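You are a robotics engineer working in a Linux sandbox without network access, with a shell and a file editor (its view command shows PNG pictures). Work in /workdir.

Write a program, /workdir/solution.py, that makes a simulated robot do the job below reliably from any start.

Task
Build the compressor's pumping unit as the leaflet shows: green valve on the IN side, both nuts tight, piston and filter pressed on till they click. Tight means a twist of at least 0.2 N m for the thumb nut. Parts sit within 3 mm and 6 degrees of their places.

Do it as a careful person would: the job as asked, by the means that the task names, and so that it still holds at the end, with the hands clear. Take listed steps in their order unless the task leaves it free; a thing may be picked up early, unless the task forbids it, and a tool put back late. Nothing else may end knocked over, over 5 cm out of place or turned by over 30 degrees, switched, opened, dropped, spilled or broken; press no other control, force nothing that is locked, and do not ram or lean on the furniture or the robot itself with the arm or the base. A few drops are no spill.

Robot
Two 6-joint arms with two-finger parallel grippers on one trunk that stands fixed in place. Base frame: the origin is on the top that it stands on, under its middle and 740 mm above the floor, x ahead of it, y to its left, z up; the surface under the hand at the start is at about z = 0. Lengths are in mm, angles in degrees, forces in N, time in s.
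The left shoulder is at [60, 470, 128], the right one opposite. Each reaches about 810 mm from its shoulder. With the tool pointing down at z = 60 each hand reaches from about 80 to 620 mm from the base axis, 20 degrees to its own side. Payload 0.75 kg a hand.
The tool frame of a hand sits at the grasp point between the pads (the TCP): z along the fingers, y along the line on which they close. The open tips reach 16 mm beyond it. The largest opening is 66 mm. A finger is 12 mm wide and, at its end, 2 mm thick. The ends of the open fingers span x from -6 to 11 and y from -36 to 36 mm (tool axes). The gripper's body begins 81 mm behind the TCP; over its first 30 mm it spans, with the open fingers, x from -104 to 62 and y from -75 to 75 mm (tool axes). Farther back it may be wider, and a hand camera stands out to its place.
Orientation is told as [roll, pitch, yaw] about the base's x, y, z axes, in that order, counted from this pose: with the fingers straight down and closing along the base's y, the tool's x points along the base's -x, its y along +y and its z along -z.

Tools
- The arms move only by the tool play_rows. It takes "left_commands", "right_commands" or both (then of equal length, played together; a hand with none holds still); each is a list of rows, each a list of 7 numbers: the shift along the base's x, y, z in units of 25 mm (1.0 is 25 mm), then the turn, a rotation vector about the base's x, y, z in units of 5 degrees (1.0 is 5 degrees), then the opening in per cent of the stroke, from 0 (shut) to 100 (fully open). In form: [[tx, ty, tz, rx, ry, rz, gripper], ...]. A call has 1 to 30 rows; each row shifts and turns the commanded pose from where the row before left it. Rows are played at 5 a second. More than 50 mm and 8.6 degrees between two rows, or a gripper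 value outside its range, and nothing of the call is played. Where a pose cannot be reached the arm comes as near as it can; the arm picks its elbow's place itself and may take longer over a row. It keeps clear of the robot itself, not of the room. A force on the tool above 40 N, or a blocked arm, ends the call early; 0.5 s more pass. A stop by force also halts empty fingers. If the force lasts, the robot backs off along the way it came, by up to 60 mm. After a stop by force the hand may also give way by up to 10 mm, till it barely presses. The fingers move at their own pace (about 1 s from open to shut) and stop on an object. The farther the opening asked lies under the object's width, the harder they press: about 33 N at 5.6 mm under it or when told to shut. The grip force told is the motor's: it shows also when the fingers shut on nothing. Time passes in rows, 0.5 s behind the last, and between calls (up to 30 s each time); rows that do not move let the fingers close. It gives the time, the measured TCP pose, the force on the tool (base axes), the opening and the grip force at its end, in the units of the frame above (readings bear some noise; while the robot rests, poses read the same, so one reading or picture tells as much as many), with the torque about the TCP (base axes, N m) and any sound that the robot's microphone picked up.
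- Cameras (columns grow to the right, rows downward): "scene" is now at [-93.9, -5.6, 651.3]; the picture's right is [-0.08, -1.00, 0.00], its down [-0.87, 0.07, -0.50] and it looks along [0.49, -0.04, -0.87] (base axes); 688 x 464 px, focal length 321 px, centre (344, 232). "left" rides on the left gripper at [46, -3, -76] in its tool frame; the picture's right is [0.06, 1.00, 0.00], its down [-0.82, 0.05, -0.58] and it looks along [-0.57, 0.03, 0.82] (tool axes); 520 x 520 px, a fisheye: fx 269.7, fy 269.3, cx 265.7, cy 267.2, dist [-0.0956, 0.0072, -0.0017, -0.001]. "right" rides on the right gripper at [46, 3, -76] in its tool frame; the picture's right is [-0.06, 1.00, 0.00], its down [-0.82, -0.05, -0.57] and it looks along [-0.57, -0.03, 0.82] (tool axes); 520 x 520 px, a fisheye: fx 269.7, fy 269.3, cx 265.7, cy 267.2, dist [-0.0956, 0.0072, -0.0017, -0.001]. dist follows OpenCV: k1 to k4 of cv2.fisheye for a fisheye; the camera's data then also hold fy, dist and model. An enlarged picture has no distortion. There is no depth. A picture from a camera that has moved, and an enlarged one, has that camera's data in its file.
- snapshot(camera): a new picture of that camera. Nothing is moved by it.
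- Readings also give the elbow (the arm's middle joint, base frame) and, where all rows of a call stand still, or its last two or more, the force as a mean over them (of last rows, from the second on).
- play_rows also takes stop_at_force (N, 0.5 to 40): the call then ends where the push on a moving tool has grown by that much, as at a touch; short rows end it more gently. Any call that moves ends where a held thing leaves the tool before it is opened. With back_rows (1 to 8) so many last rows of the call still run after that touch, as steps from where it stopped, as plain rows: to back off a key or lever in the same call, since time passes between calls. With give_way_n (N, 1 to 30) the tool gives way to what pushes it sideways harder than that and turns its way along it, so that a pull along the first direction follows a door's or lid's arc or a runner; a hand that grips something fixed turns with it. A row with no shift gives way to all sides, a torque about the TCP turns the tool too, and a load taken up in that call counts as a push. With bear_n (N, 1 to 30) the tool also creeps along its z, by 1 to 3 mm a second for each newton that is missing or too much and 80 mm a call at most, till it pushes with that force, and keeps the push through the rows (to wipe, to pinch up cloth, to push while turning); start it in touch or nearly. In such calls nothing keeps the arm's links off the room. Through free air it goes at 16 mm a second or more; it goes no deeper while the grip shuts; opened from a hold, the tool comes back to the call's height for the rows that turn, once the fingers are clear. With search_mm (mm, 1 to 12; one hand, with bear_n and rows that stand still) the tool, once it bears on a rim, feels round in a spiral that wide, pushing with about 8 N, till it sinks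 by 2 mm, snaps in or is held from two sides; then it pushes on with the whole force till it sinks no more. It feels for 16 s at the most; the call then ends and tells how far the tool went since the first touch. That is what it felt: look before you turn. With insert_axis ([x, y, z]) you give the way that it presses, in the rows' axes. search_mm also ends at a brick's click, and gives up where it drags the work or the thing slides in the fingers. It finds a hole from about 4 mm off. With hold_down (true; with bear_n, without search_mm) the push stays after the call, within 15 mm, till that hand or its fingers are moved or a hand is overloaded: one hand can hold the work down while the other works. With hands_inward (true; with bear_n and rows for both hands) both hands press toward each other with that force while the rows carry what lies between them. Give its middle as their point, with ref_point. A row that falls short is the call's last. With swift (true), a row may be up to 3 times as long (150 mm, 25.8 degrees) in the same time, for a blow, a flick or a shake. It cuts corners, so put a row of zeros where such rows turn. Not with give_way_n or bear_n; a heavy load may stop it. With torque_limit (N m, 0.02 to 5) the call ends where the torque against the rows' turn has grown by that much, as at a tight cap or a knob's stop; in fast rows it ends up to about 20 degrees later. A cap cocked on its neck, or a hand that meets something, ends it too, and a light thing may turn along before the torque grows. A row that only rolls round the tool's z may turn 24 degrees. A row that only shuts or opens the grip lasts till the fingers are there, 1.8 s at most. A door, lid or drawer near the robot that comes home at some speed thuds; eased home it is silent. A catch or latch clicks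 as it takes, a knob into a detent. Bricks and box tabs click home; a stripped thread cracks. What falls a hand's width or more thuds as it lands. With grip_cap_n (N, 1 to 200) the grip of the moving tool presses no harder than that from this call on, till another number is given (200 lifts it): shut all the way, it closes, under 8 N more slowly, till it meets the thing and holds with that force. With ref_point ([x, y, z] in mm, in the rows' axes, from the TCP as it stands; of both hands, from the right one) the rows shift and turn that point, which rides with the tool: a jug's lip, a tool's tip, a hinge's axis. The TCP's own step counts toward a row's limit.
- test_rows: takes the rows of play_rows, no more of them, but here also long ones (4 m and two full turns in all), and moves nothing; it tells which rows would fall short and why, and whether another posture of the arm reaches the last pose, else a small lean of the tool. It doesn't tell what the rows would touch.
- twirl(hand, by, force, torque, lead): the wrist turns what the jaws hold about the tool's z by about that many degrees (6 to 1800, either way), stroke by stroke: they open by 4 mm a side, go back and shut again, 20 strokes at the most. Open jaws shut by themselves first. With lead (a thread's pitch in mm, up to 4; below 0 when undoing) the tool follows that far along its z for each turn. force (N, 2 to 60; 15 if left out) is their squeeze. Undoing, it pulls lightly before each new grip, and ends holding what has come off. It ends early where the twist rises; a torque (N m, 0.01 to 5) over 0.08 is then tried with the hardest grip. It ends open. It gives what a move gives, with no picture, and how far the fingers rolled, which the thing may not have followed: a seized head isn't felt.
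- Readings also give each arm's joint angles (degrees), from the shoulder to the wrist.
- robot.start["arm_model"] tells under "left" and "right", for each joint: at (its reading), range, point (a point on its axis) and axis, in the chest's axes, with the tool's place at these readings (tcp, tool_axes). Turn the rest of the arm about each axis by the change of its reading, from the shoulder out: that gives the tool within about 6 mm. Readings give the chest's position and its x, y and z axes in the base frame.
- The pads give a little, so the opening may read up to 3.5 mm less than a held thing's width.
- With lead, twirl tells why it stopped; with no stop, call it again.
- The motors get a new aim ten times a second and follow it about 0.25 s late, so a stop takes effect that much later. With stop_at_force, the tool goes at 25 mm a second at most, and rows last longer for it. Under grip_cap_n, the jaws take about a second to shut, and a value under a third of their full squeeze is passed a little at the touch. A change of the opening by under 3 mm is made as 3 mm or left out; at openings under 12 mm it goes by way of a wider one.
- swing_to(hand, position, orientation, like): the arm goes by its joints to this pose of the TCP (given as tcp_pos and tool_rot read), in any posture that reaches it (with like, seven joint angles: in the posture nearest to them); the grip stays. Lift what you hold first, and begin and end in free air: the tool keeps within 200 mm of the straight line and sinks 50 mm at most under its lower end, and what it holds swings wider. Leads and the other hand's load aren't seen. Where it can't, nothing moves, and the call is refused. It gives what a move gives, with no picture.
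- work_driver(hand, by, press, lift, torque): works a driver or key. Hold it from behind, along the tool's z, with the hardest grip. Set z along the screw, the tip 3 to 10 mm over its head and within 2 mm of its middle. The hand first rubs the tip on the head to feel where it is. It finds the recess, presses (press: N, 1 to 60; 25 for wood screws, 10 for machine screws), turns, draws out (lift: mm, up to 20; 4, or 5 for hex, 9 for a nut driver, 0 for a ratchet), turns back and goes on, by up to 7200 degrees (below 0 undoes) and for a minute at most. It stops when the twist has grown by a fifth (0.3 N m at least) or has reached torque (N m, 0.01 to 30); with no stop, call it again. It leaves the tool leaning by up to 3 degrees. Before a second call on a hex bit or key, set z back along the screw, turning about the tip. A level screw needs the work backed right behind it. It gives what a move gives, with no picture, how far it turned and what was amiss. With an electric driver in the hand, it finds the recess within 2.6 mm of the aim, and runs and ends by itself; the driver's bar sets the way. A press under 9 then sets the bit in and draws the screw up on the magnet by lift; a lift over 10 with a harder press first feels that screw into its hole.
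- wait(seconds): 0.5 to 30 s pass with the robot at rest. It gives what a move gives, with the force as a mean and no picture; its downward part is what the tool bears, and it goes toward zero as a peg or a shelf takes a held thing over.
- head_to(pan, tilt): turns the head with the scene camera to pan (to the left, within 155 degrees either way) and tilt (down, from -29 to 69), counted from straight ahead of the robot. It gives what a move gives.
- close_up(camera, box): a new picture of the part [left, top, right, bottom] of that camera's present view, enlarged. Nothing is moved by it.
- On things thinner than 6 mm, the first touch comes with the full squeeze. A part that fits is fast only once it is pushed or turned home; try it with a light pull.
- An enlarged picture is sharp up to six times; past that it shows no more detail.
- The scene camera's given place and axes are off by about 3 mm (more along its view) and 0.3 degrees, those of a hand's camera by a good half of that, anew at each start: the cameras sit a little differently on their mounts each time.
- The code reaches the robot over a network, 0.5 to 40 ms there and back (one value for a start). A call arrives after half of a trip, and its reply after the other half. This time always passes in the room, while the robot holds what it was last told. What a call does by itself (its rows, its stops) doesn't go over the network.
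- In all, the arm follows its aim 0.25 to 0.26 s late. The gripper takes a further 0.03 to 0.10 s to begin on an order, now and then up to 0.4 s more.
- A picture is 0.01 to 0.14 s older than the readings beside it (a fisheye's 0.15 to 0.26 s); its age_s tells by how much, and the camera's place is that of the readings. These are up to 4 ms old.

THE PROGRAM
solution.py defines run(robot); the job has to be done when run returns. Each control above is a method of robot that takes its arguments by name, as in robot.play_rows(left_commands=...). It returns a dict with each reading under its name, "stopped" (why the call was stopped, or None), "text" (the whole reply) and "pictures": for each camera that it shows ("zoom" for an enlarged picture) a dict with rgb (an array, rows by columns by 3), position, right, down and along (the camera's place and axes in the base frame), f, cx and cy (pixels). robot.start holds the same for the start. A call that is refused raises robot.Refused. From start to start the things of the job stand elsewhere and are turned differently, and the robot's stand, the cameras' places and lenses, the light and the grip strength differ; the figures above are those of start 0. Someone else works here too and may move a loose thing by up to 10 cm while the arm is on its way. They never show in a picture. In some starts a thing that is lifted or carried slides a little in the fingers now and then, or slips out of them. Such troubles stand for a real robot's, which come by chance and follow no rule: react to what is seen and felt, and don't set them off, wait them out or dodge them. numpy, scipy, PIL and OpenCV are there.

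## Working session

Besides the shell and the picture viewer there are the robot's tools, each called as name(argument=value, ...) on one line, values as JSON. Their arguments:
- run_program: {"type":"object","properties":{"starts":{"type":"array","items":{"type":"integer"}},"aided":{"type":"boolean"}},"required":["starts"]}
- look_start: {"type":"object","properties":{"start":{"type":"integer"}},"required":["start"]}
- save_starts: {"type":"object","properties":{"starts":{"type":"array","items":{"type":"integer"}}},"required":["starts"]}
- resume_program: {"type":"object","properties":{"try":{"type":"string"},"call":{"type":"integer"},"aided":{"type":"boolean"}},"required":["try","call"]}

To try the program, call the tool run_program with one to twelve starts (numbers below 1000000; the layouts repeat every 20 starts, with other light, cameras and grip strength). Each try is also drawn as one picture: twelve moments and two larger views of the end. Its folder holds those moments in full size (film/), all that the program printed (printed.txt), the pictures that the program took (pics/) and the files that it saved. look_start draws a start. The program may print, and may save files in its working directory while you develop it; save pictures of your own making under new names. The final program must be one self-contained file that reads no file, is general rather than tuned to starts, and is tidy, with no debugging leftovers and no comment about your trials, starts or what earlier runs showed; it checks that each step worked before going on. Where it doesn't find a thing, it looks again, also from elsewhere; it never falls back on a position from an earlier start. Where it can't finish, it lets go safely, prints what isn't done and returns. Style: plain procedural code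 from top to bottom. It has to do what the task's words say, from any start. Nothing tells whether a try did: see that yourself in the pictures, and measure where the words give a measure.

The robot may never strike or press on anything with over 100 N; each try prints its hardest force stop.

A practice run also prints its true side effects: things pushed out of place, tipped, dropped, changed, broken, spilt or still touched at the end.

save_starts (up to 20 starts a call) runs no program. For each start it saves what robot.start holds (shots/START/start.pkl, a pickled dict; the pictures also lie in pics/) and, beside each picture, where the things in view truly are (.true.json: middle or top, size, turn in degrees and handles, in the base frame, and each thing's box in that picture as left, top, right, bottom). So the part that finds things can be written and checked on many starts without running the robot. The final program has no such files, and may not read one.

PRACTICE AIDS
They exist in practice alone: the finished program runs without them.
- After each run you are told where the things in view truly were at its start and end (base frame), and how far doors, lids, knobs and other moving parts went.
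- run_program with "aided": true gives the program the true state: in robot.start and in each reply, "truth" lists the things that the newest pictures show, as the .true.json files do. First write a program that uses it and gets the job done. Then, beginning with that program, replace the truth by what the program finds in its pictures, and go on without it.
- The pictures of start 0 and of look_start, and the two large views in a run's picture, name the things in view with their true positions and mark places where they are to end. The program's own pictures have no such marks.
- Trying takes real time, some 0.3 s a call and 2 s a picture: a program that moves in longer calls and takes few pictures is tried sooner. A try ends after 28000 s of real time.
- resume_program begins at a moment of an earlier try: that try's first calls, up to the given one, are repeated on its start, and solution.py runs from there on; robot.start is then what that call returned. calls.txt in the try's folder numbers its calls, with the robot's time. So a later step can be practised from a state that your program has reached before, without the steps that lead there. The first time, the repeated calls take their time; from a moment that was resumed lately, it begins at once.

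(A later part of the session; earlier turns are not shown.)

```bash
cd /workdir; cat dev/src/50_*.py dev/src/55_*.py dev/src/57_*.py
```

```text
# ---------------------------------------------------------------- fitting shapes to a picture's edges


def visible_edges(view, things, blockers=()):
    """Points and directions of the edges of (shape, pose) pairs that the view shows."""
    eye, edges, solids = view.pose[:3, 3], [], []
    for part, T in things:
        lines, local_eye = [part.rims], apply(inv(T), eye)
        for radius, low, high, x in part.walls:
            dx, dy = local_eye[:2] - [x, 0]
            spread = np.arccos(min(1.0, radius / np.hypot(dx, dy)))
            for a in np.arctan2(dy, dx) + np.array([-spread, spread]) if spread > 0.8 else []:
                ends = np.array([[x + radius * np.cos(a), radius * np.sin(a), z] for z in (low, high)])
                lines.append(trace(ends, int(np.clip((high - low) / 3, 3, 25))))
        lines = np.vstack(lines)
        edges.append(np.hstack([apply(T, lines[:, :3]), lines[:, 3:] @ T[:3, :3].T]))
        solids += placed_solids(part.solids, T)
    edges = np.vstack(edges)
    fingers = [hull(apply(view.tool, lump)) for lump in finger_lumps(view.opening)] if view.hand else []
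    points = edges[:, :3]
    clear = ~hidden(points, eye, solids, -0.4) & ~hidden(points, eye, [*blockers, *fingers], 1.0)
    return edges[clear & in_picture(view, project(view, points), 6)]


def edge_profiles(view, edges, frame, reach):
    """Edge strength across each edge, by half pixels, and how a screw in the frame moves the edge."""
    if not hasattr(view, "smooth"):
        image = view.rgb.astype(np.float32)
        view.smooth, view.level = blur(image, 0.9), blur(image.mean(2), 3) + 15
    points = edges[:, :3]
    pixels = project(view, points)
    along = unit(project(view, points + 0.1 * edges[:, 3:]) - pixels)
    across = along[:, ::-1] * [1, -1]
    slope = np.column_stack([
        ((project(view, apply(frame @ screw(0.05 * k) @ inv(frame), points)) - pixels) * across).sum(1) / 0.05
        for k in np.eye(6)])
    offsets = np.arange(-2 * reach - 1, 2 * reach + 2) / 2
    grid = (pixels[:, None] + offsets[:, None] * across[:, None]).astype(np.float32)
    colour = np.mean([cv2.remap(view.smooth, grid + np.float32(d * along[:, None]), None, cv2.INTER_LINEAR,
                                borderMode=cv2.BORDER_REPLICATE) for d in (-1.5, 0, 1.5)], axis=0)
    level = cv2.remap(view.level, grid, None, cv2.INTER_LINEAR, borderMode=cv2.BORDER_REPLICATE)
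    return norm(colour[:, 2:] - colour[:, :-2], axis=2) / level[:, 1:-1], slope


def edge_peaks(strength):
    """The strength, from 0 to 1, of the local peaks in each profile, and where they lie in pixels."""
    before, at, after = strength[:, :-2], strength[:, 1:-1], strength[:, 2:]
    peak = np.where((at > before) & (at >= after), np.clip((at - 0.025) / 0.1, 0, 1) ** 0.5, 0)
    middle = at.shape[1] // 2
    return peak, (np.arange(at.shape[1]) - middle + np.clip(peak_offset(before, at, after), -1, 1)) / 2


def fit_edges(view, edges, frame, spread):
    """Moves the edges by a screw in the frame, of about this spread, till they lie on the picture's.

    Returns the motion and the share of the edges that the picture confirms."""
    if len(edges) < 20:
        return np.eye(4), 0.0
    spread, x = np.asarray(spread, float) + 1e-6, np.zeros(6)
    scale = np.median(norm(project(view, edges[:, :3] + view.pose[:3, 0]) - project(view, edges[:, :3]), axis=1))
    rows, random = np.arange(len(edges)), np.random.default_rng(0)

    def measure(reach):
        T = frame @ screw(x) @ inv(frame)
        moved = np.hstack([apply(T, edges[:, :3]), edges[:, 3:] @ T[:3, :3].T])
        strength, slope = edge_profiles(view, moved, frame, reach)
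        return *edge_peaks(strength), slope

    widest = np.percentile(norm(measure(2)[2] * spread, axis=1), 90)
    for share, softness in ((1.3, 0.3), (0.5, 0.22), (0.2, 0.15)):
        peak, _, slope = measure(int(np.clip(3 * share * widest, 6, 90)))
        sigma = 2 * max(softness * scale, 0.12 * share * widest, 0.8)
        field = np.minimum(gaussian_filter1d(peak, sigma, mode="constant") * sigma * 2.5, 1.0)
        trials = np.vstack([np.zeros(6), random.normal(size=(2500, 6)) * spread * share])
        index = np.rint(2 * trials @ slope.T).astype(int) + field.shape[1] // 2
        score = field[rows, np.clip(index, 0, field.shape[1] - 1)].mean(1)
        x = x + trials[np.argmax(score - 0.004 * (((x + trials) / spread) ** 2).sum(1))]
    for gate in np.maximum(np.array([0.5, 0.35, 0.25, 0.2, 0.2]) * scale, [2.0, 1.5, 1.2, 1.0, 1.0]):
        peak, where, slope = measure(int(3 * gate) + 2)
        pull = peak * np.exp(-0.5 * (where / gate) ** 2)
        best = pull.argmax(1)
        weight, miss = pull[rows, best], where[rows, best]
        normal = slope.T * weight / (2 * gate) ** 2
        x = x + np.linalg.solve(normal @ slope + np.diag(spread ** -2), normal @ miss - x / spread ** 2)
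    return frame @ screw(x) @ inv(frame), float(np.mean(weight > 0.25))


# ---------------------------------------------------------------- calibration

TOUR = [((280, 330, 200), 0, 0), ((290, 150, 230), -90, 20), ((170, 210, 200), -150, 0),
        ((230, 70, 230), -60, -10), ((250, 290, 130), 20, 0)]


def park_pose(hand):
    return tool_pose([260, 470 * SIDE[hand], 290], 0)


def measure_mount(w, hand):
    """Finds the camera's place on the hand from the outline of the open fingers."""
    edges = []
    for side in (-1, 1):
        tip, root = (finger_corners(section, w.now[hand + "_opening"], side) for section in FINGER[:2])
        upper = tip + 0.55 * (root - tip)
        edges += [trace([upper[3], tip[3]], 25), trace([tip[2], tip[0]], 14), trace([tip[0], upper[0]], 25)]
    edges = np.vstack(edges)
    view = close_up(w, hand, apply(true_pose(w, hand), edges[edges[:, 2] > 2, :3]), 8)
    view.pose = inv(view.tool) @ view.pose
    motion, share = fit_edges(view, edges[in_picture(view, project(view, edges[:, :3]), 6)], np.eye(4),
                              [2, 2, 3, 0, 0, 0])
    if share > 0.85:
        w.mount[hand] = w.error[hand][12:15] - motion[:3, 3] @ view.pose[:3, :3]


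def calibrate(w):
    """Maps the bench, then has each hand look at it from several postures. Returns the map's tiles."""
    for hand in SIDE:
        move(w, hand, park_pose(hand))
    call(w, "head_to", pan=0, tilt=62)
    tiles = bench_tiles(w)
    w.grain = grain(flatten(tiles))
    for hand, s in SIDE.items():
        for (x, y, z), yaw, lean in TOUR:
            move(w, hand, *(tool_pose([x, s * y, h], s * yaw, lean) for h in (max(z, 210), z)), rest=2)
            sight(w, hand)
            if hand not in w.mount and len(w.sightings[hand]) >= 3:
                measure_mount(w, hand)
        move(w, hand, shifted(true_pose(w, hand), 100 * UP), park_pose(hand))
    fit_head_camera(w, tiles)
    return tiles


def new_world(robot):
    w = SimpleNamespace(robot=robot, now=robot.start, opening={hand: STROKE for hand in SIDE},
                        error={"left": np.zeros(18), "right": np.zeros(18), "scene": np.zeros(6)},
                        turning={hand: np.zeros(6) for hand in SIDE},
                        sightings={hand: [] for hand in SIDE}, mount={}, camera_on_tool={}, wide={},
                        parts=[], crankcase=None, inlet_side=0, easel=[], clutter=np.zeros(MAP_SIZE, bool), refuted=[],
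                        clicks=0)
    for camera, picture in robot.start["pictures"].items():
        w.wide[camera] = view_of(w, camera, picture)
    return w


# ---------------------------------------------------------------- finding things by colour and outline

COATS = {"crankcase": [("blue", lump) for lump in SHAPES["crankcase"].lumps[:2]],
         "piston": [("grey", prism(15.65, 0, 26)), ("white", prism(15, 26, 28))],
         "head": [("grey", prism(9, 0, 22, straight=BLOCK)), ("white", prism(8, 22, 24, straight=BLOCK))],
         "filter": [("black", prism(15, 0, 14)), ("gold", prism(15, 14, 36)), ("black", prism(15, 36, 43))],
         **{kind: [(colour, SHAPES[kind].lumps[0])] for kind, colour in (
             ("liner", "grey"), ("finned cylinder", "black"), ("valve plate", "gold"), ("spacer", "black"),
             ("nut", "gold"))},
         **{colour + " valve": [(colour, prism(8, 0, 19.5)), ("white", prism(5.2, 19.5, 20))]
            for colour in ("green", "red")}}


def colours(flat):
    """How surely, from 0 to 1, each pixel of a flattened picture has each colour, judged against the wood near it."""
    tone = blur(tones(flat.rgb), 0.7)
    ground = usual = wood_tone(tone, flat.seen)
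    for tolerance in ([1.2, 0.22, 0.08], [0.5, 0.1, 0.05]):
        wood = (flat.seen & np.all(abs(tone - ground) < tolerance, axis=2)).astype(np.float32)[..., None]
        sums = cv2.resize(np.dstack([tone * wood, wood]), None, fx=0.1, fy=0.1, interpolation=cv2.INTER_AREA)
        sums = cv2.resize(blur(sums, 3.5) + 0.01 * blur(sums, 15), MAP_SIZE[::-1]) + 1e-4 * np.r_[usual, 1]
        ground = sums[..., :3] / sums[..., 3:]
    light, red, green = np.moveaxis(tone - ground, -1, 0)

    def ramp(value, low, high):
        return (np.clip((value - low) / (high - low), 0, 1) * flat.seen).astype(np.float32)

    plain = ramp(abs(green), 0.3, 0.2) * ramp(red, -0.8, -0.65)
    black = ramp(light + red, -0.4, -0.8) * ramp(red, 0.4, 0.2) * plain
    return {"black": black, "grey": np.maximum(black, ramp(red, -0.04, -0.13) * plain),
            "white": ramp(red, -0.08, -0.18) * ramp(light, -0.6, -0.35) * plain,
            "gold": ramp(red, 0.25, 0.45) * ramp(green, 0.03, 0.1),
            "blue": ramp(red, -0.55, -0.75) * ramp(green, 0.3, 0.2),
            "green": ramp(green, 0.12, 0.3) * ramp(red, 0.5, 0.25),
            "red": ramp(green, -0.1, -0.25) * ramp(red, 0.2, 0.5)}


def disc(radius):
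    return cv2.getStructuringElement(cv2.MORPH_ELLIPSE, (2 * int(radius) + 1,) * 2)


def cast(eye, lump):
    """The corners of a lump as the eye sees them against the bench."""
    return bench_points(eye, np.minimum(lump, [np.inf, np.inf, eye[2] - 15]), np.zeros(6))


def fill(image, points, value):
    cv2.fillConvexPoly(image, cv2.convexHull(np.rint(16 * points[:, ::-1]).astype(np.int32)), value, shift=4)


def blank(paints, eye, lumps, margin):
    """Wipes out what these lumps cover."""
    covered = np.zeros(MAP_SIZE, np.uint8)
    for lump in lumps:
        fill(covered, cast(eye, lump) - MAP_CORNER, 1)
    covered = cv2.dilate(covered, disc(margin)) > 0
    for paint in paints.values():
        paint[covered] = 0


def blobs(paints, least):
    """The pixels of each patch that has any of these colours and at least this area."""
    mask = cv2.morphologyEx((np.max(paints, axis=0) > 0.5).astype(np.uint8), cv2.MORPH_CLOSE, disc(1))
    count, labels, stats, _ = cv2.connectedComponentsWithStats(cv2.morphologyEx(mask, cv2.MORPH_OPEN, disc(2)))
    return [np.argwhere(labels[top:top + height, left:left + width] == k) + [top, left]
            for k, (left, top, width, height, area) in enumerate(stats) if k and area >= least]


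def resting(kind, x, y, heading, tip=0):
    """A part's pose on the bench with its middle over x, y: standing, or tipped about its y axis."""
    form, R = SHAPES[kind], rot([0, 0, heading]) @ rot([0, tip, 0])
    lowest = (np.vstack(form.lumps) @ R[2]).min()
    return pose([x, y, -lowest] - R[:, 2] * [form.height / 2, form.height / 2, 0], R)


def lumps_at(kind, T):
    return [apply(T, lump) for lump in SHAPES[kind].lumps]


def middle_of(kind, T):
    return apply(T, [0, 0, SHAPES[kind].height / 2])


def overlap(paints, eye, kind, T, reach):
    """Slides a part's picture over the colours, up to reach. Returns the best overlap and the pose there."""
    coats = sorted(((colour, apply(T, lump)) for colour, lump in COATS[kind]),
                   key=lambda coat: -norm(coat[1].mean(0) - eye))
    outlines = [cast(eye, lump) - MAP_CORNER for _, lump in coats]
    low = np.floor(np.vstack(outlines).min(0)).astype(int) - 7
    size = np.ceil(np.vstack(outlines).max(0)).astype(int) + 8 - low
    drawn = np.zeros(size, np.uint8)
    for k, points in enumerate(outlines):
        fill(drawn, points - low, k + 1)
    cells = np.ix_(*(np.clip(np.arange(-reach, size[k] + reach) + low[k], 0, MAP_SIZE[k] - 1) for k in (0, 1)))
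    near = [paints[colour][cells] for colour, _ in coats]
    halo = (cv2.dilate(drawn, disc(6)) > 0) & (drawn == 0)
    hits = sum(cv2.matchTemplate(paint, np.float32(drawn == k + 1), cv2.TM_CCORR) for k, paint in enumerate(near))
    score = hits / (np.sum(drawn > 0) + 2 * cv2.matchTemplate(np.max(near, axis=0), np.float32(halo), cv2.TM_CCORR))
    shift = np.array(np.unravel_index(score.argmax(), score.shape)) - reach
    return score.max(), shifted(T, np.r_[shift * (1 - middle_of(kind, T)[2] / eye[2]), 0])


def match(paints, eye, kind, blob, tip):
    """The best overlap of a standing or tipped part with a patch, and the pose that gives it."""
    form = SHAPES[kind]
    x, y = eye[:2] + (blob.mean(0) + MAP_CORNER - eye[:2]) * (1 - form.height / 2 / eye[2])
    reach = int(np.clip((np.ptp(blob, axis=0).max() - form.width) / 2, 6, 50))
    turns = tip or not form.round
    _, T = max((overlap(paints, eye, kind, resting(kind, x, y, heading, tip), reach)
                for heading in (range(0, 360 if tip else 180, 15) if turns else [0])), key=lambda tried: tried[0])
    middle = pose(middle_of(kind, T))
    return max((overlap(paints, eye, kind, middle @ screw([0, 0, 0, 0, 0, by]) @ inv(middle) @ T, 3)
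                for by in (range(-9, 10, 3) if turns else [0])), key=lambda tried: tried[0])


def edge_fit(views, kind, T, blockers=()):
    """Fits a part on the bench to the edges in the view that shows it best. Returns its pose and their share."""
    form, corners = SHAPES[kind], np.vstack(lumps_at(kind, T))
    view = max(views, key=lambda view: in_picture(view, project(view, corners), 6).mean() * view.focal[0] ** 0.4)
    turns = not (form.round and abs(T[2, 2]) > 0.9)
    for spread in ([4, 4, 0.5, 0, 0, 4 * turns], [1, 1, 0.5, 0, 0, turns]):
        edges = visible_edges(view, [(form, T)], blockers)
        motion, share = fit_edges(view, edges, pose(middle_of(kind, T)), spread)
        T = motion @ T
    return T, share


def guesses(views, paints, kind, least):
    """Poses in which a part fits both the colours and the edges, each with how well it does."""
    eye, area = views[0].pose[:3, 3], SHAPES[kind].width * SHAPES[kind].length
    for blob in blobs([paints[colour] for colour, _ in COATS[kind]], 0.35 * area):
        for tip in (0, 90)[:1 + SHAPES[kind].round] if len(blob) < 5 * area + 8000 else ():
            score, T = match(paints, eye, kind, blob, tip)
            if score > least:
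                T, share = edge_fit(views, kind, T)
                yield SimpleNamespace(kind=kind, pose=T, place="bench", score=score, share=share,
                                      merit=score + share - 0.1 * (tip and kind != "filter"))


def identify(views, paints, wanted, refuted=()):
    """Finds parts of the wanted kinds, the surest first, and wipes them out of the colours.

    A guess counts for less where a closer look has refuted the like."""
    eye, wanted, found = views[0].pose[:3, 3], list(wanted), []
    for least in (1.55, 1.35):
        candidates = [guess for kind in set(wanted) for guess in guesses(views, paints, kind, 0.5)]
        for guess in candidates:
            guess.merit -= 0.2 * sum(kind == guess.kind and norm((T - guess.pose)[:3, 2:] * [20, 1]) < 10
                                     for kind, T in refuted)
        for part in sorted(candidates, key=lambda guess: -guess.merit):
            unclaimed = overlap(paints, eye, part.kind, part.pose, 3)[0] > part.score - 0.12
            if part.kind in wanted and unclaimed and part.share > 0.7 and part.merit > least:
                wanted.remove(part.kind)
                found.append(part)
                blank(paints, eye, lumps_at(part.kind, part.pose), 2)
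    return found


def easel_lumps(paints):
    """The leaning leaflet as steps, from its lower edge: the longest straight front of white on the far side."""
    white = cv2.morphologyEx(np.uint8(paints["white"] > 0.5), cv2.MORPH_CLOSE, disc(4))
    fronts = np.argwhere(white[1:] > white[:-1])
    x, y = (fronts[fronts[:, 0] > MAP_SIZE[0] / 2] + MAP_CORNER).T
    lines = [(np.convolve(np.bincount(np.int32(x - slope * y), minlength=9), np.ones(3), "same"), slope)
             for slope in np.linspace(-0.3, 0.3, 121)]
    votes, slope = max(lines, key=lambda line: line[0].max())
    if votes.max() < 150:
        return []
    on_line = y[abs(x - slope * y - votes.argmax() - 0.5) < 2.5]
    middle = np.argmax(np.convolve(np.bincount(on_line - MAP_CORNER[1], minlength=MAP_SIZE[1]), np.ones(415), "same"))
    middle += MAP_CORNER[1]
    T = pose([votes.argmax() + slope * middle, middle, 0], rot([0, 0, -np.degrees(np.arctan(slope))]))
    return [apply(T, box((z / 2 - 9, 200), (-218, 218), (0, z + 10))) for z in range(0, 270, 10)]


def robot_lumps():
    """The arms' feet and the mast, which leans back."""
    foot = [prism(108, 0, 22), prism(68, 0, 150), box((-200, 0), (-68, 68), (0, 75))]
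    return [lump + shoulder(hand) * [1, 1, 0] for hand in SIDE for lump in foot] + [
        prism(50, 0, 45), prism(38, 0, 105), prism(22, 0, 200, -12), prism(22, 0, 300, -42), prism(22, 0, 450, -75)]
```

```bash
cd /workdir; cat dev/src/60_*.py dev/src/80_*.py dev/harness.py
```

```text
# ---------------------------------------------------------------- planning
# The room is a map of heights. A part is a namespace of kind, pose and place ("bench", "hand", "pump").

PAD = np.array([2.5, 0.0, 11.0])
MARGINS = {1.5: np.inf, 5.0: 2.0, 11.0: 0.6}
HOVER = 45.0


def room(w, without=None):
    """The heights of all that stands on the bench, grown by each of the margins."""
    lumps = robot_lumps() + w.easel
    for part in w.parts:
        if part is not without and part.place != "hand":
            lumps += lumps_at(part.kind, part.pose)
    heights = np.full(MAP_SIZE, -100, np.float32)
    for lump in sorted(lumps, key=lambda lump: lump[:, 2].max()):
        outline = cv2.convexHull(np.rint(lump[:, 1::-1] - MAP_CORNER[::-1]).astype(np.int32))
        cv2.fillConvexPoly(heights, outline, float(lump[:, 2].max()))
    heights[w.clutter] = np.maximum(heights[w.clutter], 90)
    return {margin: np.maximum(cv2.dilate(heights, disc(margin)) + margin, 0) for margin in MARGINS}


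def skin(lump, step=7.0):
    """Points all over a lump with a box's eight corners."""
    corners = lump.reshape(2, 2, 2, 3)
    counts = [int(norm(np.diff(corners, axis=k), axis=-1).max() / step) + 2 for k in range(3)]
    weights = [np.linspace([1, 0], [0, 1], n) for n in counts]
    outside = np.ones(counts, bool)
    outside[1:-1, 1:-1, 1:-1] = False
    return np.einsum("ai,bj,ck,ijkn->abcn", *weights, corners)[outside]


@cache
def hand_points(opening):
    return np.vstack([skin(lump, 5.0) for lump in finger_lumps(opening)] + [skin(lump, 9.0) for lump in PALM])


def clash(heights, points):
    """How far the deepest of the points lies under the heights."""
    cells = np.clip(np.rint(points[:, :2] - MAP_CORNER).astype(int), 0, np.subtract(MAP_SIZE, 1))
    return (heights[cells[:, 0], cells[:, 1]] - points[:, 2]).max()


def strain(w, hand, T):
    """A cost that grows as the joints near their ends, and is infinite past them."""
    q = joints_for(w, hand, T)
    slack = np.array([(75.6 - q[0]) / 3, (q[2] - 24) / 25, (170 - q[2]) / 10, (110 - abs(q[3])) / 40,
                      (124 - q[4]) / 6, (q[4] - 15) / 15, (171 - abs(q[5])) / 30])
    return np.inf if slack.min() < 0 else np.sum(np.maximum(1 - slack, 0) ** 2) + (q[5] / 300) ** 2


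def awkwardness(w, hand, T, rise, opening, heights):
    """The cost of bringing the open hand straight down to a pose."""
    cost = strain(w, hand, T)
    cost = cost if cost == np.inf else max(cost, strain(w, hand, shifted(T, rise * UP)))
    if cost < np.inf:
        points = apply(T, hand_points(opening))
        cost += next((fine for margin, fine in MARGINS.items() if clash(heights[margin], points) > 0), 0.0)
    return cost


def alike(kind, T):
    """The poses in which a part looks as in this one, with its y axis level."""
    step = 15 if SHAPES[kind].round and abs(T[2, 2]) > 0.9 else 180
    return [T @ screw([0, 0, 0, 0, 0, angle]) for angle in range(0, 360, step)]


def lean_of(T):
    return np.degrees(np.arctan2(-T[2, 0], -T[2, 2]))


def grasps(kind, T):
    """Ways to take a part: the tool's pose, the part's pose in the tool, the opening and a cost.

    A block that is taken a little askew squares itself between the fingers."""
    form, stands = SHAPES[kind], T[2, 2] > 0.9
    if form.round:
        styles = [(0, 0, form.width, 0.0)] + [(0, 90, form.height, 1.0)] * int(abs(T[2, 2]) < 0.5)
    else:
        styles = [(along, twist, form.width, (along / 18) ** 2 + abs(twist) / 1.5)
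                  for along in (0, -15, 15, -30, 30) for twist in (0, -8, 8, -16, 16)]
    for frame in alike(kind, T):
        for along, twist, width, cost in styles:
            point = apply(frame, [along, 0, form.grip if stands else form.height / 2])
            yaw, opening = np.degrees(np.arctan2(-frame[0, 1], frame[1, 1])) + twist, min(STROKE, width + 18)
            squared = pose(point) @ screw([0, 0, 0, 0, 0, 0 if form.round else twist]) @ pose(-point) @ frame
            for lean in range(-55, 60, 5):
                tool = tool_pose(point, yaw, lean) @ pose(-PAD)
                lowest = apply(tool, finger_corners(FINGER[0], 0, 1))[:, 2].min()
                tool = shifted(tool, max(0.0, 2.8 - lowest) * UP)
                yield tool, inv(tool) @ squared, opening, cost + (lean / 35) ** 2


def fingers_clear(kind, held, opening):
    """Whether the open hand keeps off the part itself."""
    points = apply(inv(held), hand_points(opening))
    return all((points @ planes[:, :3].T + planes[:, 3]).max(1).min() > 1.2 for planes in SHAPES[kind].solids)


def best_release(w, hand, held, opening, goals, rise, heights, screwed=False):
    """The cheapest goal for a part that is held so: cost, goal, and how far the hand can turn clockwise from it."""
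    costs = np.array([awkwardness(w, hand, goal @ inv(held), rise, opening - 8, heights) for goal in goals])
    sweeps = np.zeros(len(goals))
    if screwed:
        means = np.cumsum([np.roll(costs, k) for k in range(21)], axis=0)[4:].T / np.arange(5, 22)
        totals = means + 450 / np.arange(60, 301, 15)
        costs, sweeps = totals.min(1), 60 + 15 * totals.argmin(1)
    best = int(np.argmin(costs))
    return costs[best], goals[best], sweeps[best]


def best_mounting(w, kind, hand, held, opening, seat, heights):
    """The like for its seat on the pump, where the hand should lean as little as it can."""
    lean = abs(lean_of(seat @ inv(held)))
    forced = kind in ("piston", "nut", "filter")
    if lean > (31 if forced else 36 if SHAPES[kind].round else 51):
        return np.inf, None, 0
    cost, goal, sweep = best_release(w, hand, held, opening, alike(kind, seat), STUD_TOP + 20 - seat[2, 3], heights,
                                     kind == "nut")
    return cost + (lean / (15 if forced else 25)) ** 2, goal, sweep


def lifted(hand, T, z):
    """The pose at another height, drawn in and leaning less as far as the arm needs."""
    for _ in range(5):
        T = pose([*T[:2, 3], z], T[:3, :3])
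        wrist = wrist_of(hand, T)
        excess = np.hypot(*wrist[:2]) - np.sqrt(597.0 ** 2 - wrist[2] ** 2)
        q = inverse(hand, shifted(T, -max(excess, 0.0) * unit(wrist * [1, 1, 0])))
        T = forward(hand, [*q[:4], min(q[4], 122), q[5]])
    return T


def robot_allows(w, hand, T):
    """Asks the robot whether the arm keeps clear of its own body on the way down to a pose."""
    start, goal = read_pose(w, hand), forward(hand, joints_for(w, hand, T))
    high = [lifted(hand, P, 200) for P in (start, goal)]
    rows = rows_of(w, hand, [start, high[0], *route(hand, *high)[2::4], high[1], shifted(goal, HOVER * UP), goal])
    short = call(w, "test_rows", **{hand + "_commands": rows}).get(hand + " hand would fall short", "")
    return str(len(rows)) not in re.findall(r"\d+", short.split("(")[0])


def resting_places(w, part, mounting, heights):
    """Clear places for a part on the bench, cheapest first: the cost of going on from there, and its poses."""
    kind, places = part.kind, []
    clearance = cv2.distanceTransform((heights[1.5] == 0).astype(np.uint8), cv2.DIST_L2, 3)
    for x, y in np.mgrid[170:421:36, -360:361:36].reshape(2, -1).T:
        free = clearance[x - MAP_CORNER[0], y - MAP_CORNER[1]] - SHAPES[kind].length / 2
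        cost = min(mounting[hand] + strain(w, hand, tool_pose([x, y, 90], -60 * SIDE[hand])) for hand in SIDE)
        cost += 2.5 + (40 / max(free, 1)) ** 2 + norm([x, y] - part.pose[:2, 3]) / 300
        if free > 22 and cost < np.inf:
            places.append((cost, [resting(kind, x, y, heading) for heading in range(0, 360, 15)]))
    places.sort(key=lambda place: place[0])
    if part.pose[2, 2] < 0.9:
        for cost, upright in places[:40:4]:
            for heading in range(0, 360, 30):
                lying = resting(kind, *upright[0][:2, 3], heading, 90)
                places.append((cost + 8 + raising_cost(w, kind, lying, heading, heights), [lying]))
    return sorted((place for place in places if place[0] < np.inf), key=lambda place: place[0])


def raising_cost(w, kind, lying, heading, heights):
    """The cost of standing a lying part up where it lies."""
    upright, costs = resting(kind, *apply(lying, [0, 0, SHAPES[kind].height / 2])[:2], heading), [np.inf]
    for tool, held, opening, _ in grasps(kind, lying):
        for goal in (upright, upright @ screw([0, 0, 0, 0, 0, 180])) if abs(abs(lean_of(tool)) - 45) < 1 else ():
            after = goal @ inv(held)
            if abs(lean_of(after)) < 56 and tool[:3, 1] @ after[:3, 1] > 0.9:
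                costs += [sum(awkwardness(w, hand, T, HOVER, opening, heights) for T in (tool, after)) for hand in SIDE]
    return min(costs)


def plan_move(w, part, seat):
    """The best next move for a part: onto its seat, or to a better place on the bench. None if there is none."""
    kind, heights = part.kind, room(w, part)
    mounting = {hand: min(best_mounting(w, kind, hand, held, opening, seat, heights)[0] + cost
                          for tool, held, opening, cost in grasps(kind, resting(kind, 0, 0, 0))
                          if not SHAPES[kind].round or tool[1, 1] > 0.999) for hand in SIDE}
    places, onwards = resting_places(w, part, mounting, heights), {}

    def onward(hand, held, opening):
        best = (*best_mounting(w, kind, hand, held, opening, seat, heights), True)
        for place_cost, goals in places:
            lean = lean_of(goals[0] @ inv(held))
            if abs(lean) < 56 and place_cost + (lean / 50) ** 2 < best[0]:
                cost, goal, _ = best_release(w, hand, held, opening, goals, HOVER, heights)
                best = min(best, (place_cost + (lean / 50) ** 2 + cost, goal, 0, False), key=lambda way: way[0])
        return best

    picks = [SimpleNamespace(hand=hand, tool=tool, held=held, opening=opening,
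                             width=SHAPES[kind].height if abs(held[1, 2]) > 0.9 else SHAPES[kind].width,
                             cost=cost + awkwardness(w, hand, tool, HOVER, opening, heights))
             for tool, held, opening, cost in grasps(kind, part.pose) for hand in SIDE]
    picks = sorted((pick for pick in picks if pick.cost < np.inf), key=lambda pick: pick.cost)
    for _ in range(40):
        best, best_total = None, np.inf
        for pick in picks:
            if pick.cost + min(mounting.values()) - 1 < best_total:
                key = (pick.hand, *np.round(pick.held[:3], 2).ravel())
                if key not in onwards:
                    clear = fingers_clear(kind, pick.held, pick.opening)
                    onwards[key] = onward(pick.hand, pick.held, pick.opening) if clear else (np.inf, None, 0, False)
                cost, pick.goal, pick.sweep, pick.final = onwards[key]
                pick.total = pick.cost + cost
                if pick.total < best_total:
                    best, best_total = pick, pick.total
        if best is None or robot_allows(w, best.hand, best.tool):
            return best
        picks = [pick for pick in picks if pick is not best]
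    return None


# ---------------------------------------------------------------- the job

# The leaflet's steps: the part, its seat toward the IN side and its height, the height at which it first
# meets the pump, and how far over its seat it rests before it is pressed or screwed home.
LEAFLET = [("piston", 0, 72, ROD_TOP, 1), ("liner", 0, 62, 100, 0), ("finned cylinder", 0, DECK, STUD_TOP, 0),
           ("valve plate", 0, 112, STUD_TOP, 0), ("green valve", POCKET_X, 116, 122, 0),
           ("red valve", -POCKET_X, 116, 122, 0), ("head", 0, 122, STUD_TOP, 0),
           ("spacer", STUD_X, 146, STUD_TOP, 0), ("spacer", -STUD_X, 146, STUD_TOP, 0),
           ("nut", STUD_X, 154, STUD_TOP, NUT_TRAVEL), ("nut", -STUD_X, 154, STUD_TOP, NUT_TRAVEL),
           ("filter", 0, 146, 158, 1)]
CLICKING = ("piston", "filter")


def fetch(w, step):
    """Picks up a part for the step, by way of better places on the bench where needed."""
    for _ in range(6):
        plans = [(plan, part) for part in w.parts if part.kind == step.kind and part.place == "bench"
                 for plan in [plan_move(w, part, seat_of(w, step))] if plan]
        if not plans:
            raise Setback("there is no %s that a hand can get at" % step.kind)
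        plan, part = min(plans, key=lambda way: way[0].total)
        log(step.kind, plan.hand, 'leans %.0f/%.0f' % (lean_of(plan.tool), lean_of(plan.goal @ inv(plan.held))), 'cost %.1f/%.1f' % (plan.cost, plan.total), plan.final or plan.goal[:3, 3], plan.sweep or '', 't', w.now['clock'], 'call', _N[0])  #D
        pick_up(w, part, plan)
        if plan.final:
            return part
        set_down(w, part, plan.goal)
    raise Setback("the %s cannot be brought to the pump" % step.kind)


def mount(w, step):
    """Puts a part on the pump, makes it fast, and checks that it sits."""
    if step.part:
        take_hold_again(w, step)
    else:
        part = fetch(w, step)
        w.clicks = 0
        put_on(w, part, step)
    if step.kind == "nut":
        screw_down(w, step)
    withdraw(w, step)
    if step.kind in CLICKING and not w.clicks:
        press_home(w, step)
        if not w.clicks:
            raise Setback("the %s has not clicked" % step.kind)
    gap = gap_under(w, step)
    if gap is None or gap > 2.5:
        raise Setback("the %s does not sit on its place" % step.kind)


def clear_hands(w, step):
    """Puts back what a hand still holds, and parks both. A part that was lost over its seat may be on it."""
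    for part in [part for part in w.parts if part.place == "hand"]:
        over_pump = norm((true_pose(w, part.plan.hand) @ part.held - seat_of(w, step))[:2, 3]) < 8
        if holds(w, part):
            set_down(w, part, part.home)
        elif over_pump and part.plan.final:
            part.pose, part.place, step.part = part.plan.goal, "pump", part
        else:
            w.parts = others(w, part)
    for hand in SIDE:
        if norm(miss_of(w, hand, park_pose(hand))) > 30:
            set_opening(w, hand, max(w.opening[hand], w.now[hand + "_opening"] + 10))
    park(w, *SIDE)


def carry_out(w, step):
    """Works at a step till it is done. After each setback, everything is looked at anew."""
    for attempt in range(8):
        try:
            if attempt:
                clear_hands(w, step)
                survey(w, bench_tiles(w))
            mount(w, step)
            checkpoint(w, str(w.steps.index(step)))  #D
            return True
        except Setback as trouble:
            print("Trouble with the %s: %s" % (step.kind, str(trouble)[:80]))
    return False


def run(robot):
    w = new_world(robot)
    w.steps = [SimpleNamespace(kind=kind, x=x, z=z, entry=entry, rest=rest, part=None, done=False, turned=0.0)
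               for kind, x, z, entry, rest in LEAFLET]
    survey(w, calibrate(w))
    checkpoint(w, 'cal')  #D
    work(w)


def work(w):
    for step in w.steps:
        step.done = step.done or bool(step.part) or carry_out(w, step)
        if not step.done:
            break
    clear_hands(w, step)
    print("Not done:", [step.kind for step in w.steps if not step.done])
import pickle,os,time,traceback
np.set_printoptions(precision=1,suppress=True,linewidth=200)
_K=[0]; _W=[None]; _LOG=[]
def _out(text):
    if not _LOG: _LOG.append(open('log.txt','w'))
    _LOG[0].write(text); _LOG[0].flush()
def log(*a): _out(' '.join(str(x) for x in a).replace('np.float64','').replace('np.float32','')+'\n')
_print=print
def print(*a): _print(*a); log('##',*a)
def keep(view,edges,motion=np.eye(4)):
    im=np.ascontiguousarray((255*(view.rgb/255.)**.65).astype(np.uint8))
    if len(edges):
        for p in project(view,apply(motion,edges[:,:3])): cv2.circle(im,(int(p[0]*16),int(p[1]*16)),14,(255,0,255),-1,cv2.LINE_AA,4)
    cv2.putText(im,str(_K[0]),(5,25),0,.9,(255,255,255),2)
    cv2.imwrite('fit%03d.jpg'%_K[0],im[...,::-1]); _out('[%d]'%_K[0]); _K[0]+=1
_call=call; _N=[0]
def call(w,name,**a):
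    _N[0]+=1; _W[0]=w
    r=_call(w,name,**a)
    extra={k:v for k,v in r.items() if v and k not in _STD and 'joints allow' not in k and 'mean force' not in k} if name!='test_rows' else {}
    if extra: log("  >>",_N[0],name,"; ".join(str(v)[:110] if k in ("stopped","heard") else k[:40]+":"+str(v)[:110] for k,v in extra.items() if not k.startswith("stopped in")))
    return r
_STD={'text','clock','chest position','chest axes','head pan, tilt','pictures','arm_model','truth'}|{h+k for h in SIDE for k in ('_tcp_pos','_tool_rot','_ft_force','_ft_torque','_opening','_grip_force','_joint angles','_elbow',"_mean force","_mean torque")}
def checkpoint(w,tag):
    r=w.robot; w.robot=None; now=w.now; w.now={k:v for k,v in now.items() if k!='pictures'}
    for ss in w.sightings.values():
        for s in ss: s.view.rgb=None; s.view.__dict__.pop('smooth',None); s.view.__dict__.pop('level',None)
    for v in w.wide.values():
        if v.rgb is None: v.rgb=np.zeros((520,520,3),np.uint8)
    g=w.grain
    if tag!='cal': w.grain=None
    pickle.dump((w,_N[0]),open('cp_%s.pkl'%tag,'wb')); w.robot=r; w.now=now; w.grain=g
    log('== checkpoint',tag,'call',_N[0],'t',now['clock'])
def restore(robot,path):
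    w,n=pickle.load(open(path,'rb')); w.robot=robot; _N[0]=n
    if w.grain is None: w.grain=pickle.load(open(glob.glob('/workdir/runs/*_start%s/cp_cal.pkl'%path.split('_start')[1].split('/')[0])[-1],'rb'))[0].grain
    if 'left_tcp_pos' in robot.start: w.now=robot.start
    return w
import glob
```

```bash
cd /workdir; cat dev/src/70_*.py
```

```text
# ---------------------------------------------------------------- moving about


def must(reply):
    if reply["stopped"]:
        raise Setback(reply["stopped"])
    return reply


def travel(w, hand, goal, load=None):
    """Lifts the hand, carries it over all that stands in the way, and lowers it onto the goal."""
    heights, start = room(w)[11.0], true_pose(w, hand)
    points = hand_points(round(w.now[hand + "_opening"]))
    if load:
        form = SHAPES[load.kind]
        bounds = box(*np.outer([form.length, form.width], [-0.5, 0.5]), (0, form.height))
        points = np.vstack([points, apply(load.held, skin(bounds))])
    for z in np.arange(max(start[2, 3], goal[2, 3]), 420, 15):
        first, last = lifted(hand, start, z), lifted(hand, goal, z)
        if all(clash(heights, apply(T, points)) < -12 for T in [first, *route(hand, first, last, 15)]):
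            break
    for _ in range(3):
        now = true_pose(w, hand)[2, 3]
        if now < z - 8:
            must(move(w, hand, lifted(hand, start, (now + z) / 2), shifted(first, 5 * UP), step=25))
    must(move(w, hand, last, step=40))
    must(move(w, hand, lifted(hand, goal, (goal[2, 3] + z) / 2), goal, step=20, rest=2))


def park(w, *hands):
    for hand in hands:
        if norm(miss_of(w, hand, park_pose(hand))) > 30:
            travel(w, hand, park_pose(hand))


def make_way_for(w, hand):
    park(w, *(other for other in SIDE if other != hand))


def miss_of(w, hand, goal):
    return true_pose(w, hand)[:3, 3] - goal[:3, 3]


def settle(w, hand, goal, within):
    """Comes down to a pose in free air. The joints stick at small steps, so each try starts from above."""
    must(move(w, hand, shifted(goal, 9 * UP), step=10))
    trail = [miss_of(w, hand, goal)]  #D
    for tries in range(6):
        must(move(w, hand, shifted(goal, 8 * UP), goal, step=5))
        miss, goal = miss_of(w, hand, goal), pose(goal[:3, 3], true_pose(w, hand)[:3, :3])
        trail.append(miss)  #D
        if norm(miss * [1, 1, 0.5]) < within * (1 + tries / 8):
            break
    log('  settle', *trail)  #D
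    if norm(miss) > 5:
        raise Setback("the hand cannot get to its place")


def sink(w, hand, depth):
    """Goes straight down by so much, or till something holds the tool up."""
    stage, owed = 9.0, 0.0
    trail = []  #D
    while depth > 0.7 and owed < 9:
        before, stage = true_pose(w, hand)[2, 3], min(stage, depth + 2)
        must(nudge(w, hand, -stage * UP, step=5))
        gain = before - true_pose(w, hand)[2, 3]
        depth, owed = depth - gain, stage - gain + owed * (gain < 2.5)
        trail.append('%.0f>%.1f' % (stage, gain))  #D
        stage = 5.0 if owed > 3 else 16.0
    log('  sink', *trail, 'left %.1f' % depth, w.now[hand + '_ft_force'])  #D


# ---------------------------------------------------------------- looking for the parts


def solids_of(parts):
    return [planes for part in parts for planes in placed_solids(SHAPES[part.kind].solids, part.pose)]


def others(w, *skipped):
    return [part for part in w.parts if all(part is not other for other in skipped)]


def move_pump(w, motion):
    for part in w.parts:
        if part.place == "pump":
            part.pose = motion @ part.pose


def read_labels(w, paints, eye):
    """Finds the green IN and the red OUT label, which tell the crankcase's front and its inlet's side."""
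    patch = np.mgrid[24:47, -46:-37, 7:8].reshape(3, -1).T

    def share(colour, T, side):
        cells = np.rint(cast(eye, apply(T, patch * [side, 1, 1])) - MAP_CORNER).astype(int)
        return paints[colour][tuple(np.clip(cells, 0, np.subtract(MAP_SIZE, 1)).T)].mean()

    score, T, side = max(((share("green", T, side) + share("red", T, -side), T, side)
                          for T in alike("crankcase", w.crankcase.pose) for side in (-1, 1)), key=lambda way: way[0])
    log('  labels', round(score, 2), side)  #D
    if score > 0.5:
        w.crankcase.pose, w.inlet_side = T, side


def find_pump(w, views, paints):
    """Finds the crankcase, and carries along what is mounted on it."""
    found = max(guesses(views, paints, "crankcase", 0.35), key=lambda guess: guess.merit, default=None)
    if found is None:
        return False
    if w.crankcase is None:
        w.crankcase, found.place = found, "pump"
        w.parts.append(found)
    T = max(alike("crankcase", found.pose), key=lambda T: T[:3, 0] @ w.crankcase.pose[:3, 0])
    move_pump(w, T @ inv(w.crankcase.pose))
    w.pump_spread = [2.5, 2.5, 1, 0, 0, 1]
    return True


def missing_kinds(w):
    kinds = [step.kind for step in w.steps]
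    for part in others(w, w.crankcase):
        kinds.remove(part.kind)
    return kinds


def take_stock(w, views):
    """Adds what these views of the bench show to the known parts. Returns the colours that are left over."""
    eye, paints = views[0].pose[:3, 3], colours(flatten(views))
    if views[0].hand:
        blank(paints, eye, [apply(views[0].tool, lump) for lump in finger_lumps(views[0].opening)], 4)
    else:
        w.easel = easel_lumps(paints)
    blank(paints, eye, robot_lumps() + w.easel, 2)
    w.pump_seen = w.pump_seen or find_pump(w, views, paints)
    if w.pump_seen and not w.inlet_side:
        read_labels(w, paints, eye)
    blank(paints, eye, [lump for part in w.parts for lump in lumps_at(part.kind, part.pose)], 3)
    w.parts += identify(views, paints, missing_kinds(w), w.refuted)
    return paints


def look_down_on(w, x, y):
    """Brings a hand's camera over a spot. Returns a wide and an enlarged view, or nothing where no hand reaches."""
    heights = room(w)
    ways = [(awkwardness(w, hand, T, 0, STROKE, heights) + (lean / 30) ** 2, hand, T) for hand in SIDE
            for yaw in range(0, 360, 30) for lean in (-20, 0, 20) for T in [tool_pose([x, y, 230], yaw, lean)]]
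    for cost, hand, T in sorted(ways, key=lambda way: way[0])[:8]:
        if cost < np.inf and robot_allows(w, hand, T):
            make_way_for(w, hand)
            w.opening[hand] = STROKE
            travel(w, hand, T)
            return [sight(w, hand), close_up(w, hand, box((x - 90, x + 90), (y - 90, y + 90), [0]))]
    return []


def survey(w, tiles):
    """Finds the pump and every loose part anew: with the head's camera, and what is hidden from it with the hands'."""
    w.parts, w.pump_seen = [part for part in w.parts if part.place == "pump"], False
    paints, eye = take_stock(w, tiles), tiles[0].pose[:3, 3]
    middle = w.crankcase.pose[:2, 3] if w.crankcase else np.array([250.0, 0.0])
    behind = unit(middle - eye[:2])
    spots = [middle + 110 * behind + [0, aside] for aside in (0, 70, -70)] + sorted(
        np.mgrid[130:401:135, -450:451:180].reshape(2, -1).T, key=lambda spot: norm(spot - middle))
    for spot in spots:
        if missing_kinds(w) or not (w.pump_seen and w.inlet_side):
            log('  look for', missing_kinds(w), spot)  #D
            views = look_down_on(w, *spot)
            if views:
                take_stock(w, views)
    blank(paints, eye, robot_lumps() + [lump for part in w.parts for lump in lumps_at(part.kind, part.pose)], 30)
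    w.clutter = np.zeros(MAP_SIZE, bool)
    for blob in blobs(list(paints.values()), 400):
        w.clutter[tuple(blob.T)] = True
    log('survey', *['%s%s%s' % (p.kind[:3], p.pose[:2, 3].round().astype(int), 'L' * int(p.pose[2, 2] < .9)) for p in w.parts if p.place == 'bench' or p is w.crankcase], 'missing', missing_kinds(w))  #D


def locate(w, hand, part):
    """Measures a part on the bench with the hand's camera. Returns the motion of its pose."""
    view = close_up(w, hand, np.vstack(lumps_at(part.kind, part.pose)), 16)
    T, share = edge_fit([view], part.kind, part.pose, solids_of(others(w, part)))
    keep(view, visible_edges(view, [(SHAPES[part.kind], T)])); log('  locate', part.kind, (T - part.pose)[:3, 3], round(share, 2))  #D
    if share < 0.6:
        w.refuted.append((part.kind, part.pose))
        raise Setback("the %s is not where it was" % part.kind)
    return T @ inv(part.pose)


def check_hold(w, hand, part):
    """Measures how the part sits in the fingers."""
    form = SHAPES[part.kind]
    view = close_up(w, hand, np.vstack(lumps_at(part.kind, true_pose(w, hand) @ part.held)), 20)
    fits, yaws = [], not form.round
    for slide in (1.0, 3.0):
        held = part.held
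        for spread in ([2 * slide, 0.6, 2 * slide, 1, 4 * slide, 2 * yaws], [0.7, 0.3, 0.7, 0.5, 1, yaws]):
            edges = visible_edges(view, [(form, view.tool @ held)])
            motion, share = fit_edges(view, edges, view.tool @ pose(PAD), spread)
            held = inv(view.tool) @ motion @ view.tool @ held
        fits.append((share - 0.02 * slide, held))
        if share > 0.85:
            break
    share, held = max(fits, key=lambda fit: fit[0])
    keep(view, visible_edges(view, [(form, view.tool @ held)])); log('  hold', (held - part.held)[:3, 3], rotvec(held[:3, :3] @ part.held[:3, :3].T), [round(f[0], 2) for f in fits], w.now[hand + '_opening'])  #D
    if share < 0.5:
        raise Setback("the %s is not held as it should be" % part.kind)
    part.held, part.pose = held, view.tool @ held


def pump_edges(w, view):
    """The crankcase's edges that neither the other parts nor the hand's load hide in a view."""
    blockers = [planes for part in others(w, w.crankcase) for planes in placed_solids(
        SHAPES[part.kind].solids, view.tool @ part.held if part.place == "hand" else part.pose)]
    return visible_edges(view, [(SHAPES["crankcase"], w.crankcase.pose)], blockers)


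def locate_pump(w, hand):
    """Measures the pump with the hand's camera; where the load is in the way, from beside it."""
    start, frame = true_pose(w, hand), w.crankcase.pose @ pose([0, 0, 110])

    def worth(step):
        view = wide_view(w, hand)
        view.pose, view.tool, view.opening = shifted(view.pose, step), shifted(start, step), w.now[hand + "_opening"]
        tops = np.sum(norm(pump_edges(w, view)[:, :3] - frame[:3, 3], axis=1) < 75)
        return min(tops, 70) - norm(step) / 3 - 10 * strain(w, hand, view.tool)

    step = max([np.zeros(3)] + [rot([0, 0, angle]) @ [55, 0, 0] for angle in range(0, 360, 45)], key=worth)
    if step.any():
        must(move(w, hand, shifted(start, step + 3 * UP), step=20, rest=2))
    view = close_up(w, hand, apply(w.crankcase.pose, box((-55, 55), (-35, 35), (DECK, STUD_TOP))))
    edges = pump_edges(w, view)
    motion, share = fit_edges(view, edges, frame, w.pump_spread)
    keep(view, edges, motion); log('  pump', (motion @ frame - frame)[:3, 3], rotvec(motion[:3, :3]), round(share, 2), len(edges), step if step.any() else '')  #D
    if share < 0.55:
        raise Setback("the pump is not where it was")
    move_pump(w, motion)
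    w.pump_spread = [1.2, 1.2, 0.5, 0, 0, 0.4]
    if step.any():
        must(move(w, hand, start, step=20))


def seat_of(w, step):
    return w.crankcase.pose @ pose([step.x * w.inlet_side, 0, step.z])


def gap_under(w, step, most=0.0):
    """How far over its seat the hand's camera sees a part on the pump, looking up to so high. None if it doesn't."""
    form, seat, fits = SHAPES[step.kind], seat_of(w, step), []
    corners = [lump + z * UP for lump in lumps_at(step.kind, seat) for z in (0, most)]
    view = close_up(w, step.part.plan.hand, np.vstack(corners), 12)
    for z in np.arange(0, most + 3, 6):
        edges = visible_edges(view, [(form, shifted(seat, z * UP))], solids_of(others(w, step.part)))
        motion, share = fit_edges(view, edges, seat, [1.2, 1.2, 2.5, 0, 0, 0.5 * (not form.round)])
        fits.append((share, z + motion[2, 3]))
        keep(view, edges, motion); log('  seated', z, (motion @ seat - seat)[:3, 3], round(share, 2), len(edges))  #D
    share, gap = max(fits)
    return gap if share > 0.55 else None


# ---------------------------------------------------------------- handling the parts


def holds(w, part):
    return abs(w.now[part.plan.hand + "_opening"] - part.plan.width + 1.5) < 3.5


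def grip(w, hand, part):
    set_opening(w, hand, part.plan.width - 9)
    if not holds(w, part):
        raise Setback("the fingers have missed the " + part.kind)


def pick_up(w, part, plan):
    hand, part.plan = plan.hand, plan
    make_way_for(w, hand)
    w.opening[hand] = plan.opening
    travel(w, hand, shifted(plan.tool, HOVER * UP))
    sight(w, hand)
    motion = locate(w, hand, part)
    part.pose, grasp = motion @ part.pose, motion @ plan.tool
    settle(w, hand, grasp, 1.6)
    grip(w, hand, part)
    slip = inv(true_pose(w, hand)) @ grasp
    log('  gripped', w.now[hand + '_opening'], w.now[hand + '_grip_force'], miss_of(w, hand, grasp))  #D
    part.held = pose(slip[:3, 3] * [1, 0, 1], rot(rotvec(slip[:3, :3]) * [0, 1, 0])) @ plan.held
    part.place, part.home = "hand", grasp @ plan.held
    must(move(w, hand, shifted(grasp, HOVER * UP), step=10, rest=2))


def set_down(w, part, place):
    """Puts the held part down on the bench."""
    hand = part.plan.hand
    travel(w, hand, shifted(place @ inv(part.held), HOVER * UP), part)
    with suppress(Setback):
        check_hold(w, hand, part)
    goal = place @ inv(part.held)
    settle(w, hand, shifted(goal, 4 * UP), 3)
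    sink(w, hand, miss_of(w, hand, goal)[2])
    part.pose, part.place = shifted(place, miss_of(w, hand, goal) * [1, 1, 0]), "bench"
    set_opening(w, hand, part.plan.opening)
    must(move(w, hand, shifted(goal, HOVER * UP), step=10))


def over_seat(step):
    """How far over its seat a part passes clear of the studs."""
    return (STUD_TOP + 20 - step.z) * UP


def put_on(w, part, step):
    """Brings the held part down onto its seat, and keeps hold of it."""
    hand, seat = part.plan.hand, inv(w.crankcase.pose) @ part.plan.goal
    travel(w, hand, shifted(part.plan.goal @ inv(part.held), over_seat(step)), part)
    for _ in range(4):
        sight(w, hand)
        locate_pump(w, hand)
        check_hold(w, hand, part)
        goal = w.crankcase.pose @ seat @ inv(part.held)
        settle(w, hand, shifted(goal, (step.entry - step.z + 4) * UP), 1.0)
        sink(w, hand, miss_of(w, hand, goal)[2])
        off = (true_pose(w, hand) @ part.held)[:3, 3] - seat_of(w, step)[:3, 3]
        log('  foot at', off)  #D
        if off[2] < step.rest + (1.5 if step.kind == "nut" else 3) and norm(off[:2]) < (2 if step.kind == "nut" else 4):
            part.pose, part.place, step.part = w.crankcase.pose @ seat, "pump", part
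            return
        must(move(w, hand, shifted(goal, over_seat(step)), step=10, rest=2))
    raise Setback("the %s does not go on" % part.kind)


def take_hold_again(w, step):
    """Grips a part that was left on the pump, and sets it as far down as it goes by itself."""
    part, hand = step.part, step.part.plan.hand
    make_way_for(w, hand)
    w.opening[hand] = part.plan.opening - 8
    travel(w, hand, shifted(part.pose @ inv(part.plan.held), over_seat(step)))
    sight(w, hand)
    locate_pump(w, hand)
    gap = gap_under(w, step, step.entry - step.z)
    if gap is None:
        w.parts, step.part = others(w, part), None
        raise Setback("the %s is not on the pump" % step.kind)
    settle(w, hand, shifted(part.pose @ inv(part.plan.held), gap * UP), 1.2)
    grip(w, hand, part)
    sink(w, hand, gap - step.rest)
    step.turned = 360 * max(step.rest - gap, 0) / PITCH


def withdraw(w, step):
    """Lets go of a part on the pump and lifts the hand off it."""
    plan = step.part.plan
    set_opening(w, plan.hand, plan.opening - 8)
    must(nudge(w, plan.hand, over_seat(step) + 5 * UP, step=15, rest=2))


def press_home(w, step):
    """Presses on a part's top with the shut fingertips, harder and harder till it clicks."""
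    hand, clicks = step.part.plan.hand, w.clicks
    above = true_pose(w, hand)
    tips = apply(above, finger_corners(FINGER[0], 0, 1)[::2])
    lowest = np.average(tips, axis=0, weights=np.exp(-tips[:, 2] + tips[:, 2].min()))
    touch = shifted(above, apply(step.part.pose, [0, 0, SHAPES[step.kind].height + step.rest]) - lowest)
    must(move(w, hand, shifted(touch, 14 * UP), step=15))
    set_opening(w, hand, 0)
    settle(w, hand, shifted(touch, 4 * UP), 1.2)
    sink(w, hand, 6)
    for force in (18, 22, 26, 30):
        if w.clicks == clicks:
            stand_still(w, hand, 6, bear_n=force, insert_axis=[0, 0, -1])
            log('  press', force, miss_of(w, hand, touch), w.now[hand + '_ft_force'])  #D
    must(move(w, hand, shifted(touch, 14 * UP), step=10))
    w.opening[hand] = step.part.plan.opening
    must(move(w, hand, shifted(above, 10 * UP), step=15, rest=4))


def swing(w, hand, T, axis, first, last, pace=22.0, **options):
    """Takes the tool round an upright axis, from one angle past the pose T to another, sinking as the thread does."""
    radius = norm((T[:3, 3] - WRIST_TO_TCP * T[:3, 2] - axis)[:2])
    count = int(np.ceil(abs(last - first) / min(pace, 570 / radius)))
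    goals = [pose(axis) @ screw([0, 0, PITCH * angle / 360, 0, 0, angle]) @ pose(-axis) @ T
             for angle in np.linspace(first, last, count + 1)[1:]]
    return move(w, hand, *goals, swift=True, **options)


def stroke(w, step, angle, pace, torque):
    """Turns the held nut on by an angle, then takes a new grip. Returns whether it resisted with this torque."""
    nut, hand, start = step.part, step.part.plan.hand, true_pose(w, step.part.plan.hand)
    axis = nut.pose[:3, 3]
    reply = swing(w, hand, start, axis, 0, -angle, pace, torque_limit=torque)
    angle = (-rotvec(true_pose(w, hand)[:3, :3] @ start[:3, :3].T)[2] + 20) % 360 - 20
    step.turned += angle
    log('  stroke', round(angle), round(step.turned), torque, np.array(w.now[hand + "_ft_torque"]) * 10, (inv(true_pose(w, hand)) @ np.r_[axis[:2], 160, 1])[:3], w.now[hand + '_opening'], w.now[hand + '_ft_force'])  #D
    if "torque" not in (reply["stopped"] or "torque"):
        raise Setback(reply["stopped"])
    must(set_opening(w, hand, 37))
    must(swing(w, hand, nut_grip(step), axis, -max(angle, 5), 0))
    grip(w, hand, nut)
    return bool(reply["stopped"])


def nut_grip(step):
    """The tool's pose at the start of a stroke."""
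    rise = max(NUT_TRAVEL - PITCH * step.turned / 360, 0) - 1.5
    return shifted(step.part.pose, rise * UP) @ inv(step.part.plan.held)


def screw_down(w, step):
    """Runs the held nut down its stud, then tightens it slowly till it has twice withstood the twist asked for."""
    for _ in range(4):
        while not stroke(w, step, step.part.plan.sweep, 22.0, 0.15):
            if step.turned > 3600:
                raise Setback("the nut turns without getting tight")
        firm = 0
        for torque in (0.25, 0.25, 0.21, 0.21):
            firm += stroke(w, step, 30, 2.5, torque)
            if firm == 2:
                return
    raise Setback("the fingers slip on the nut")
```

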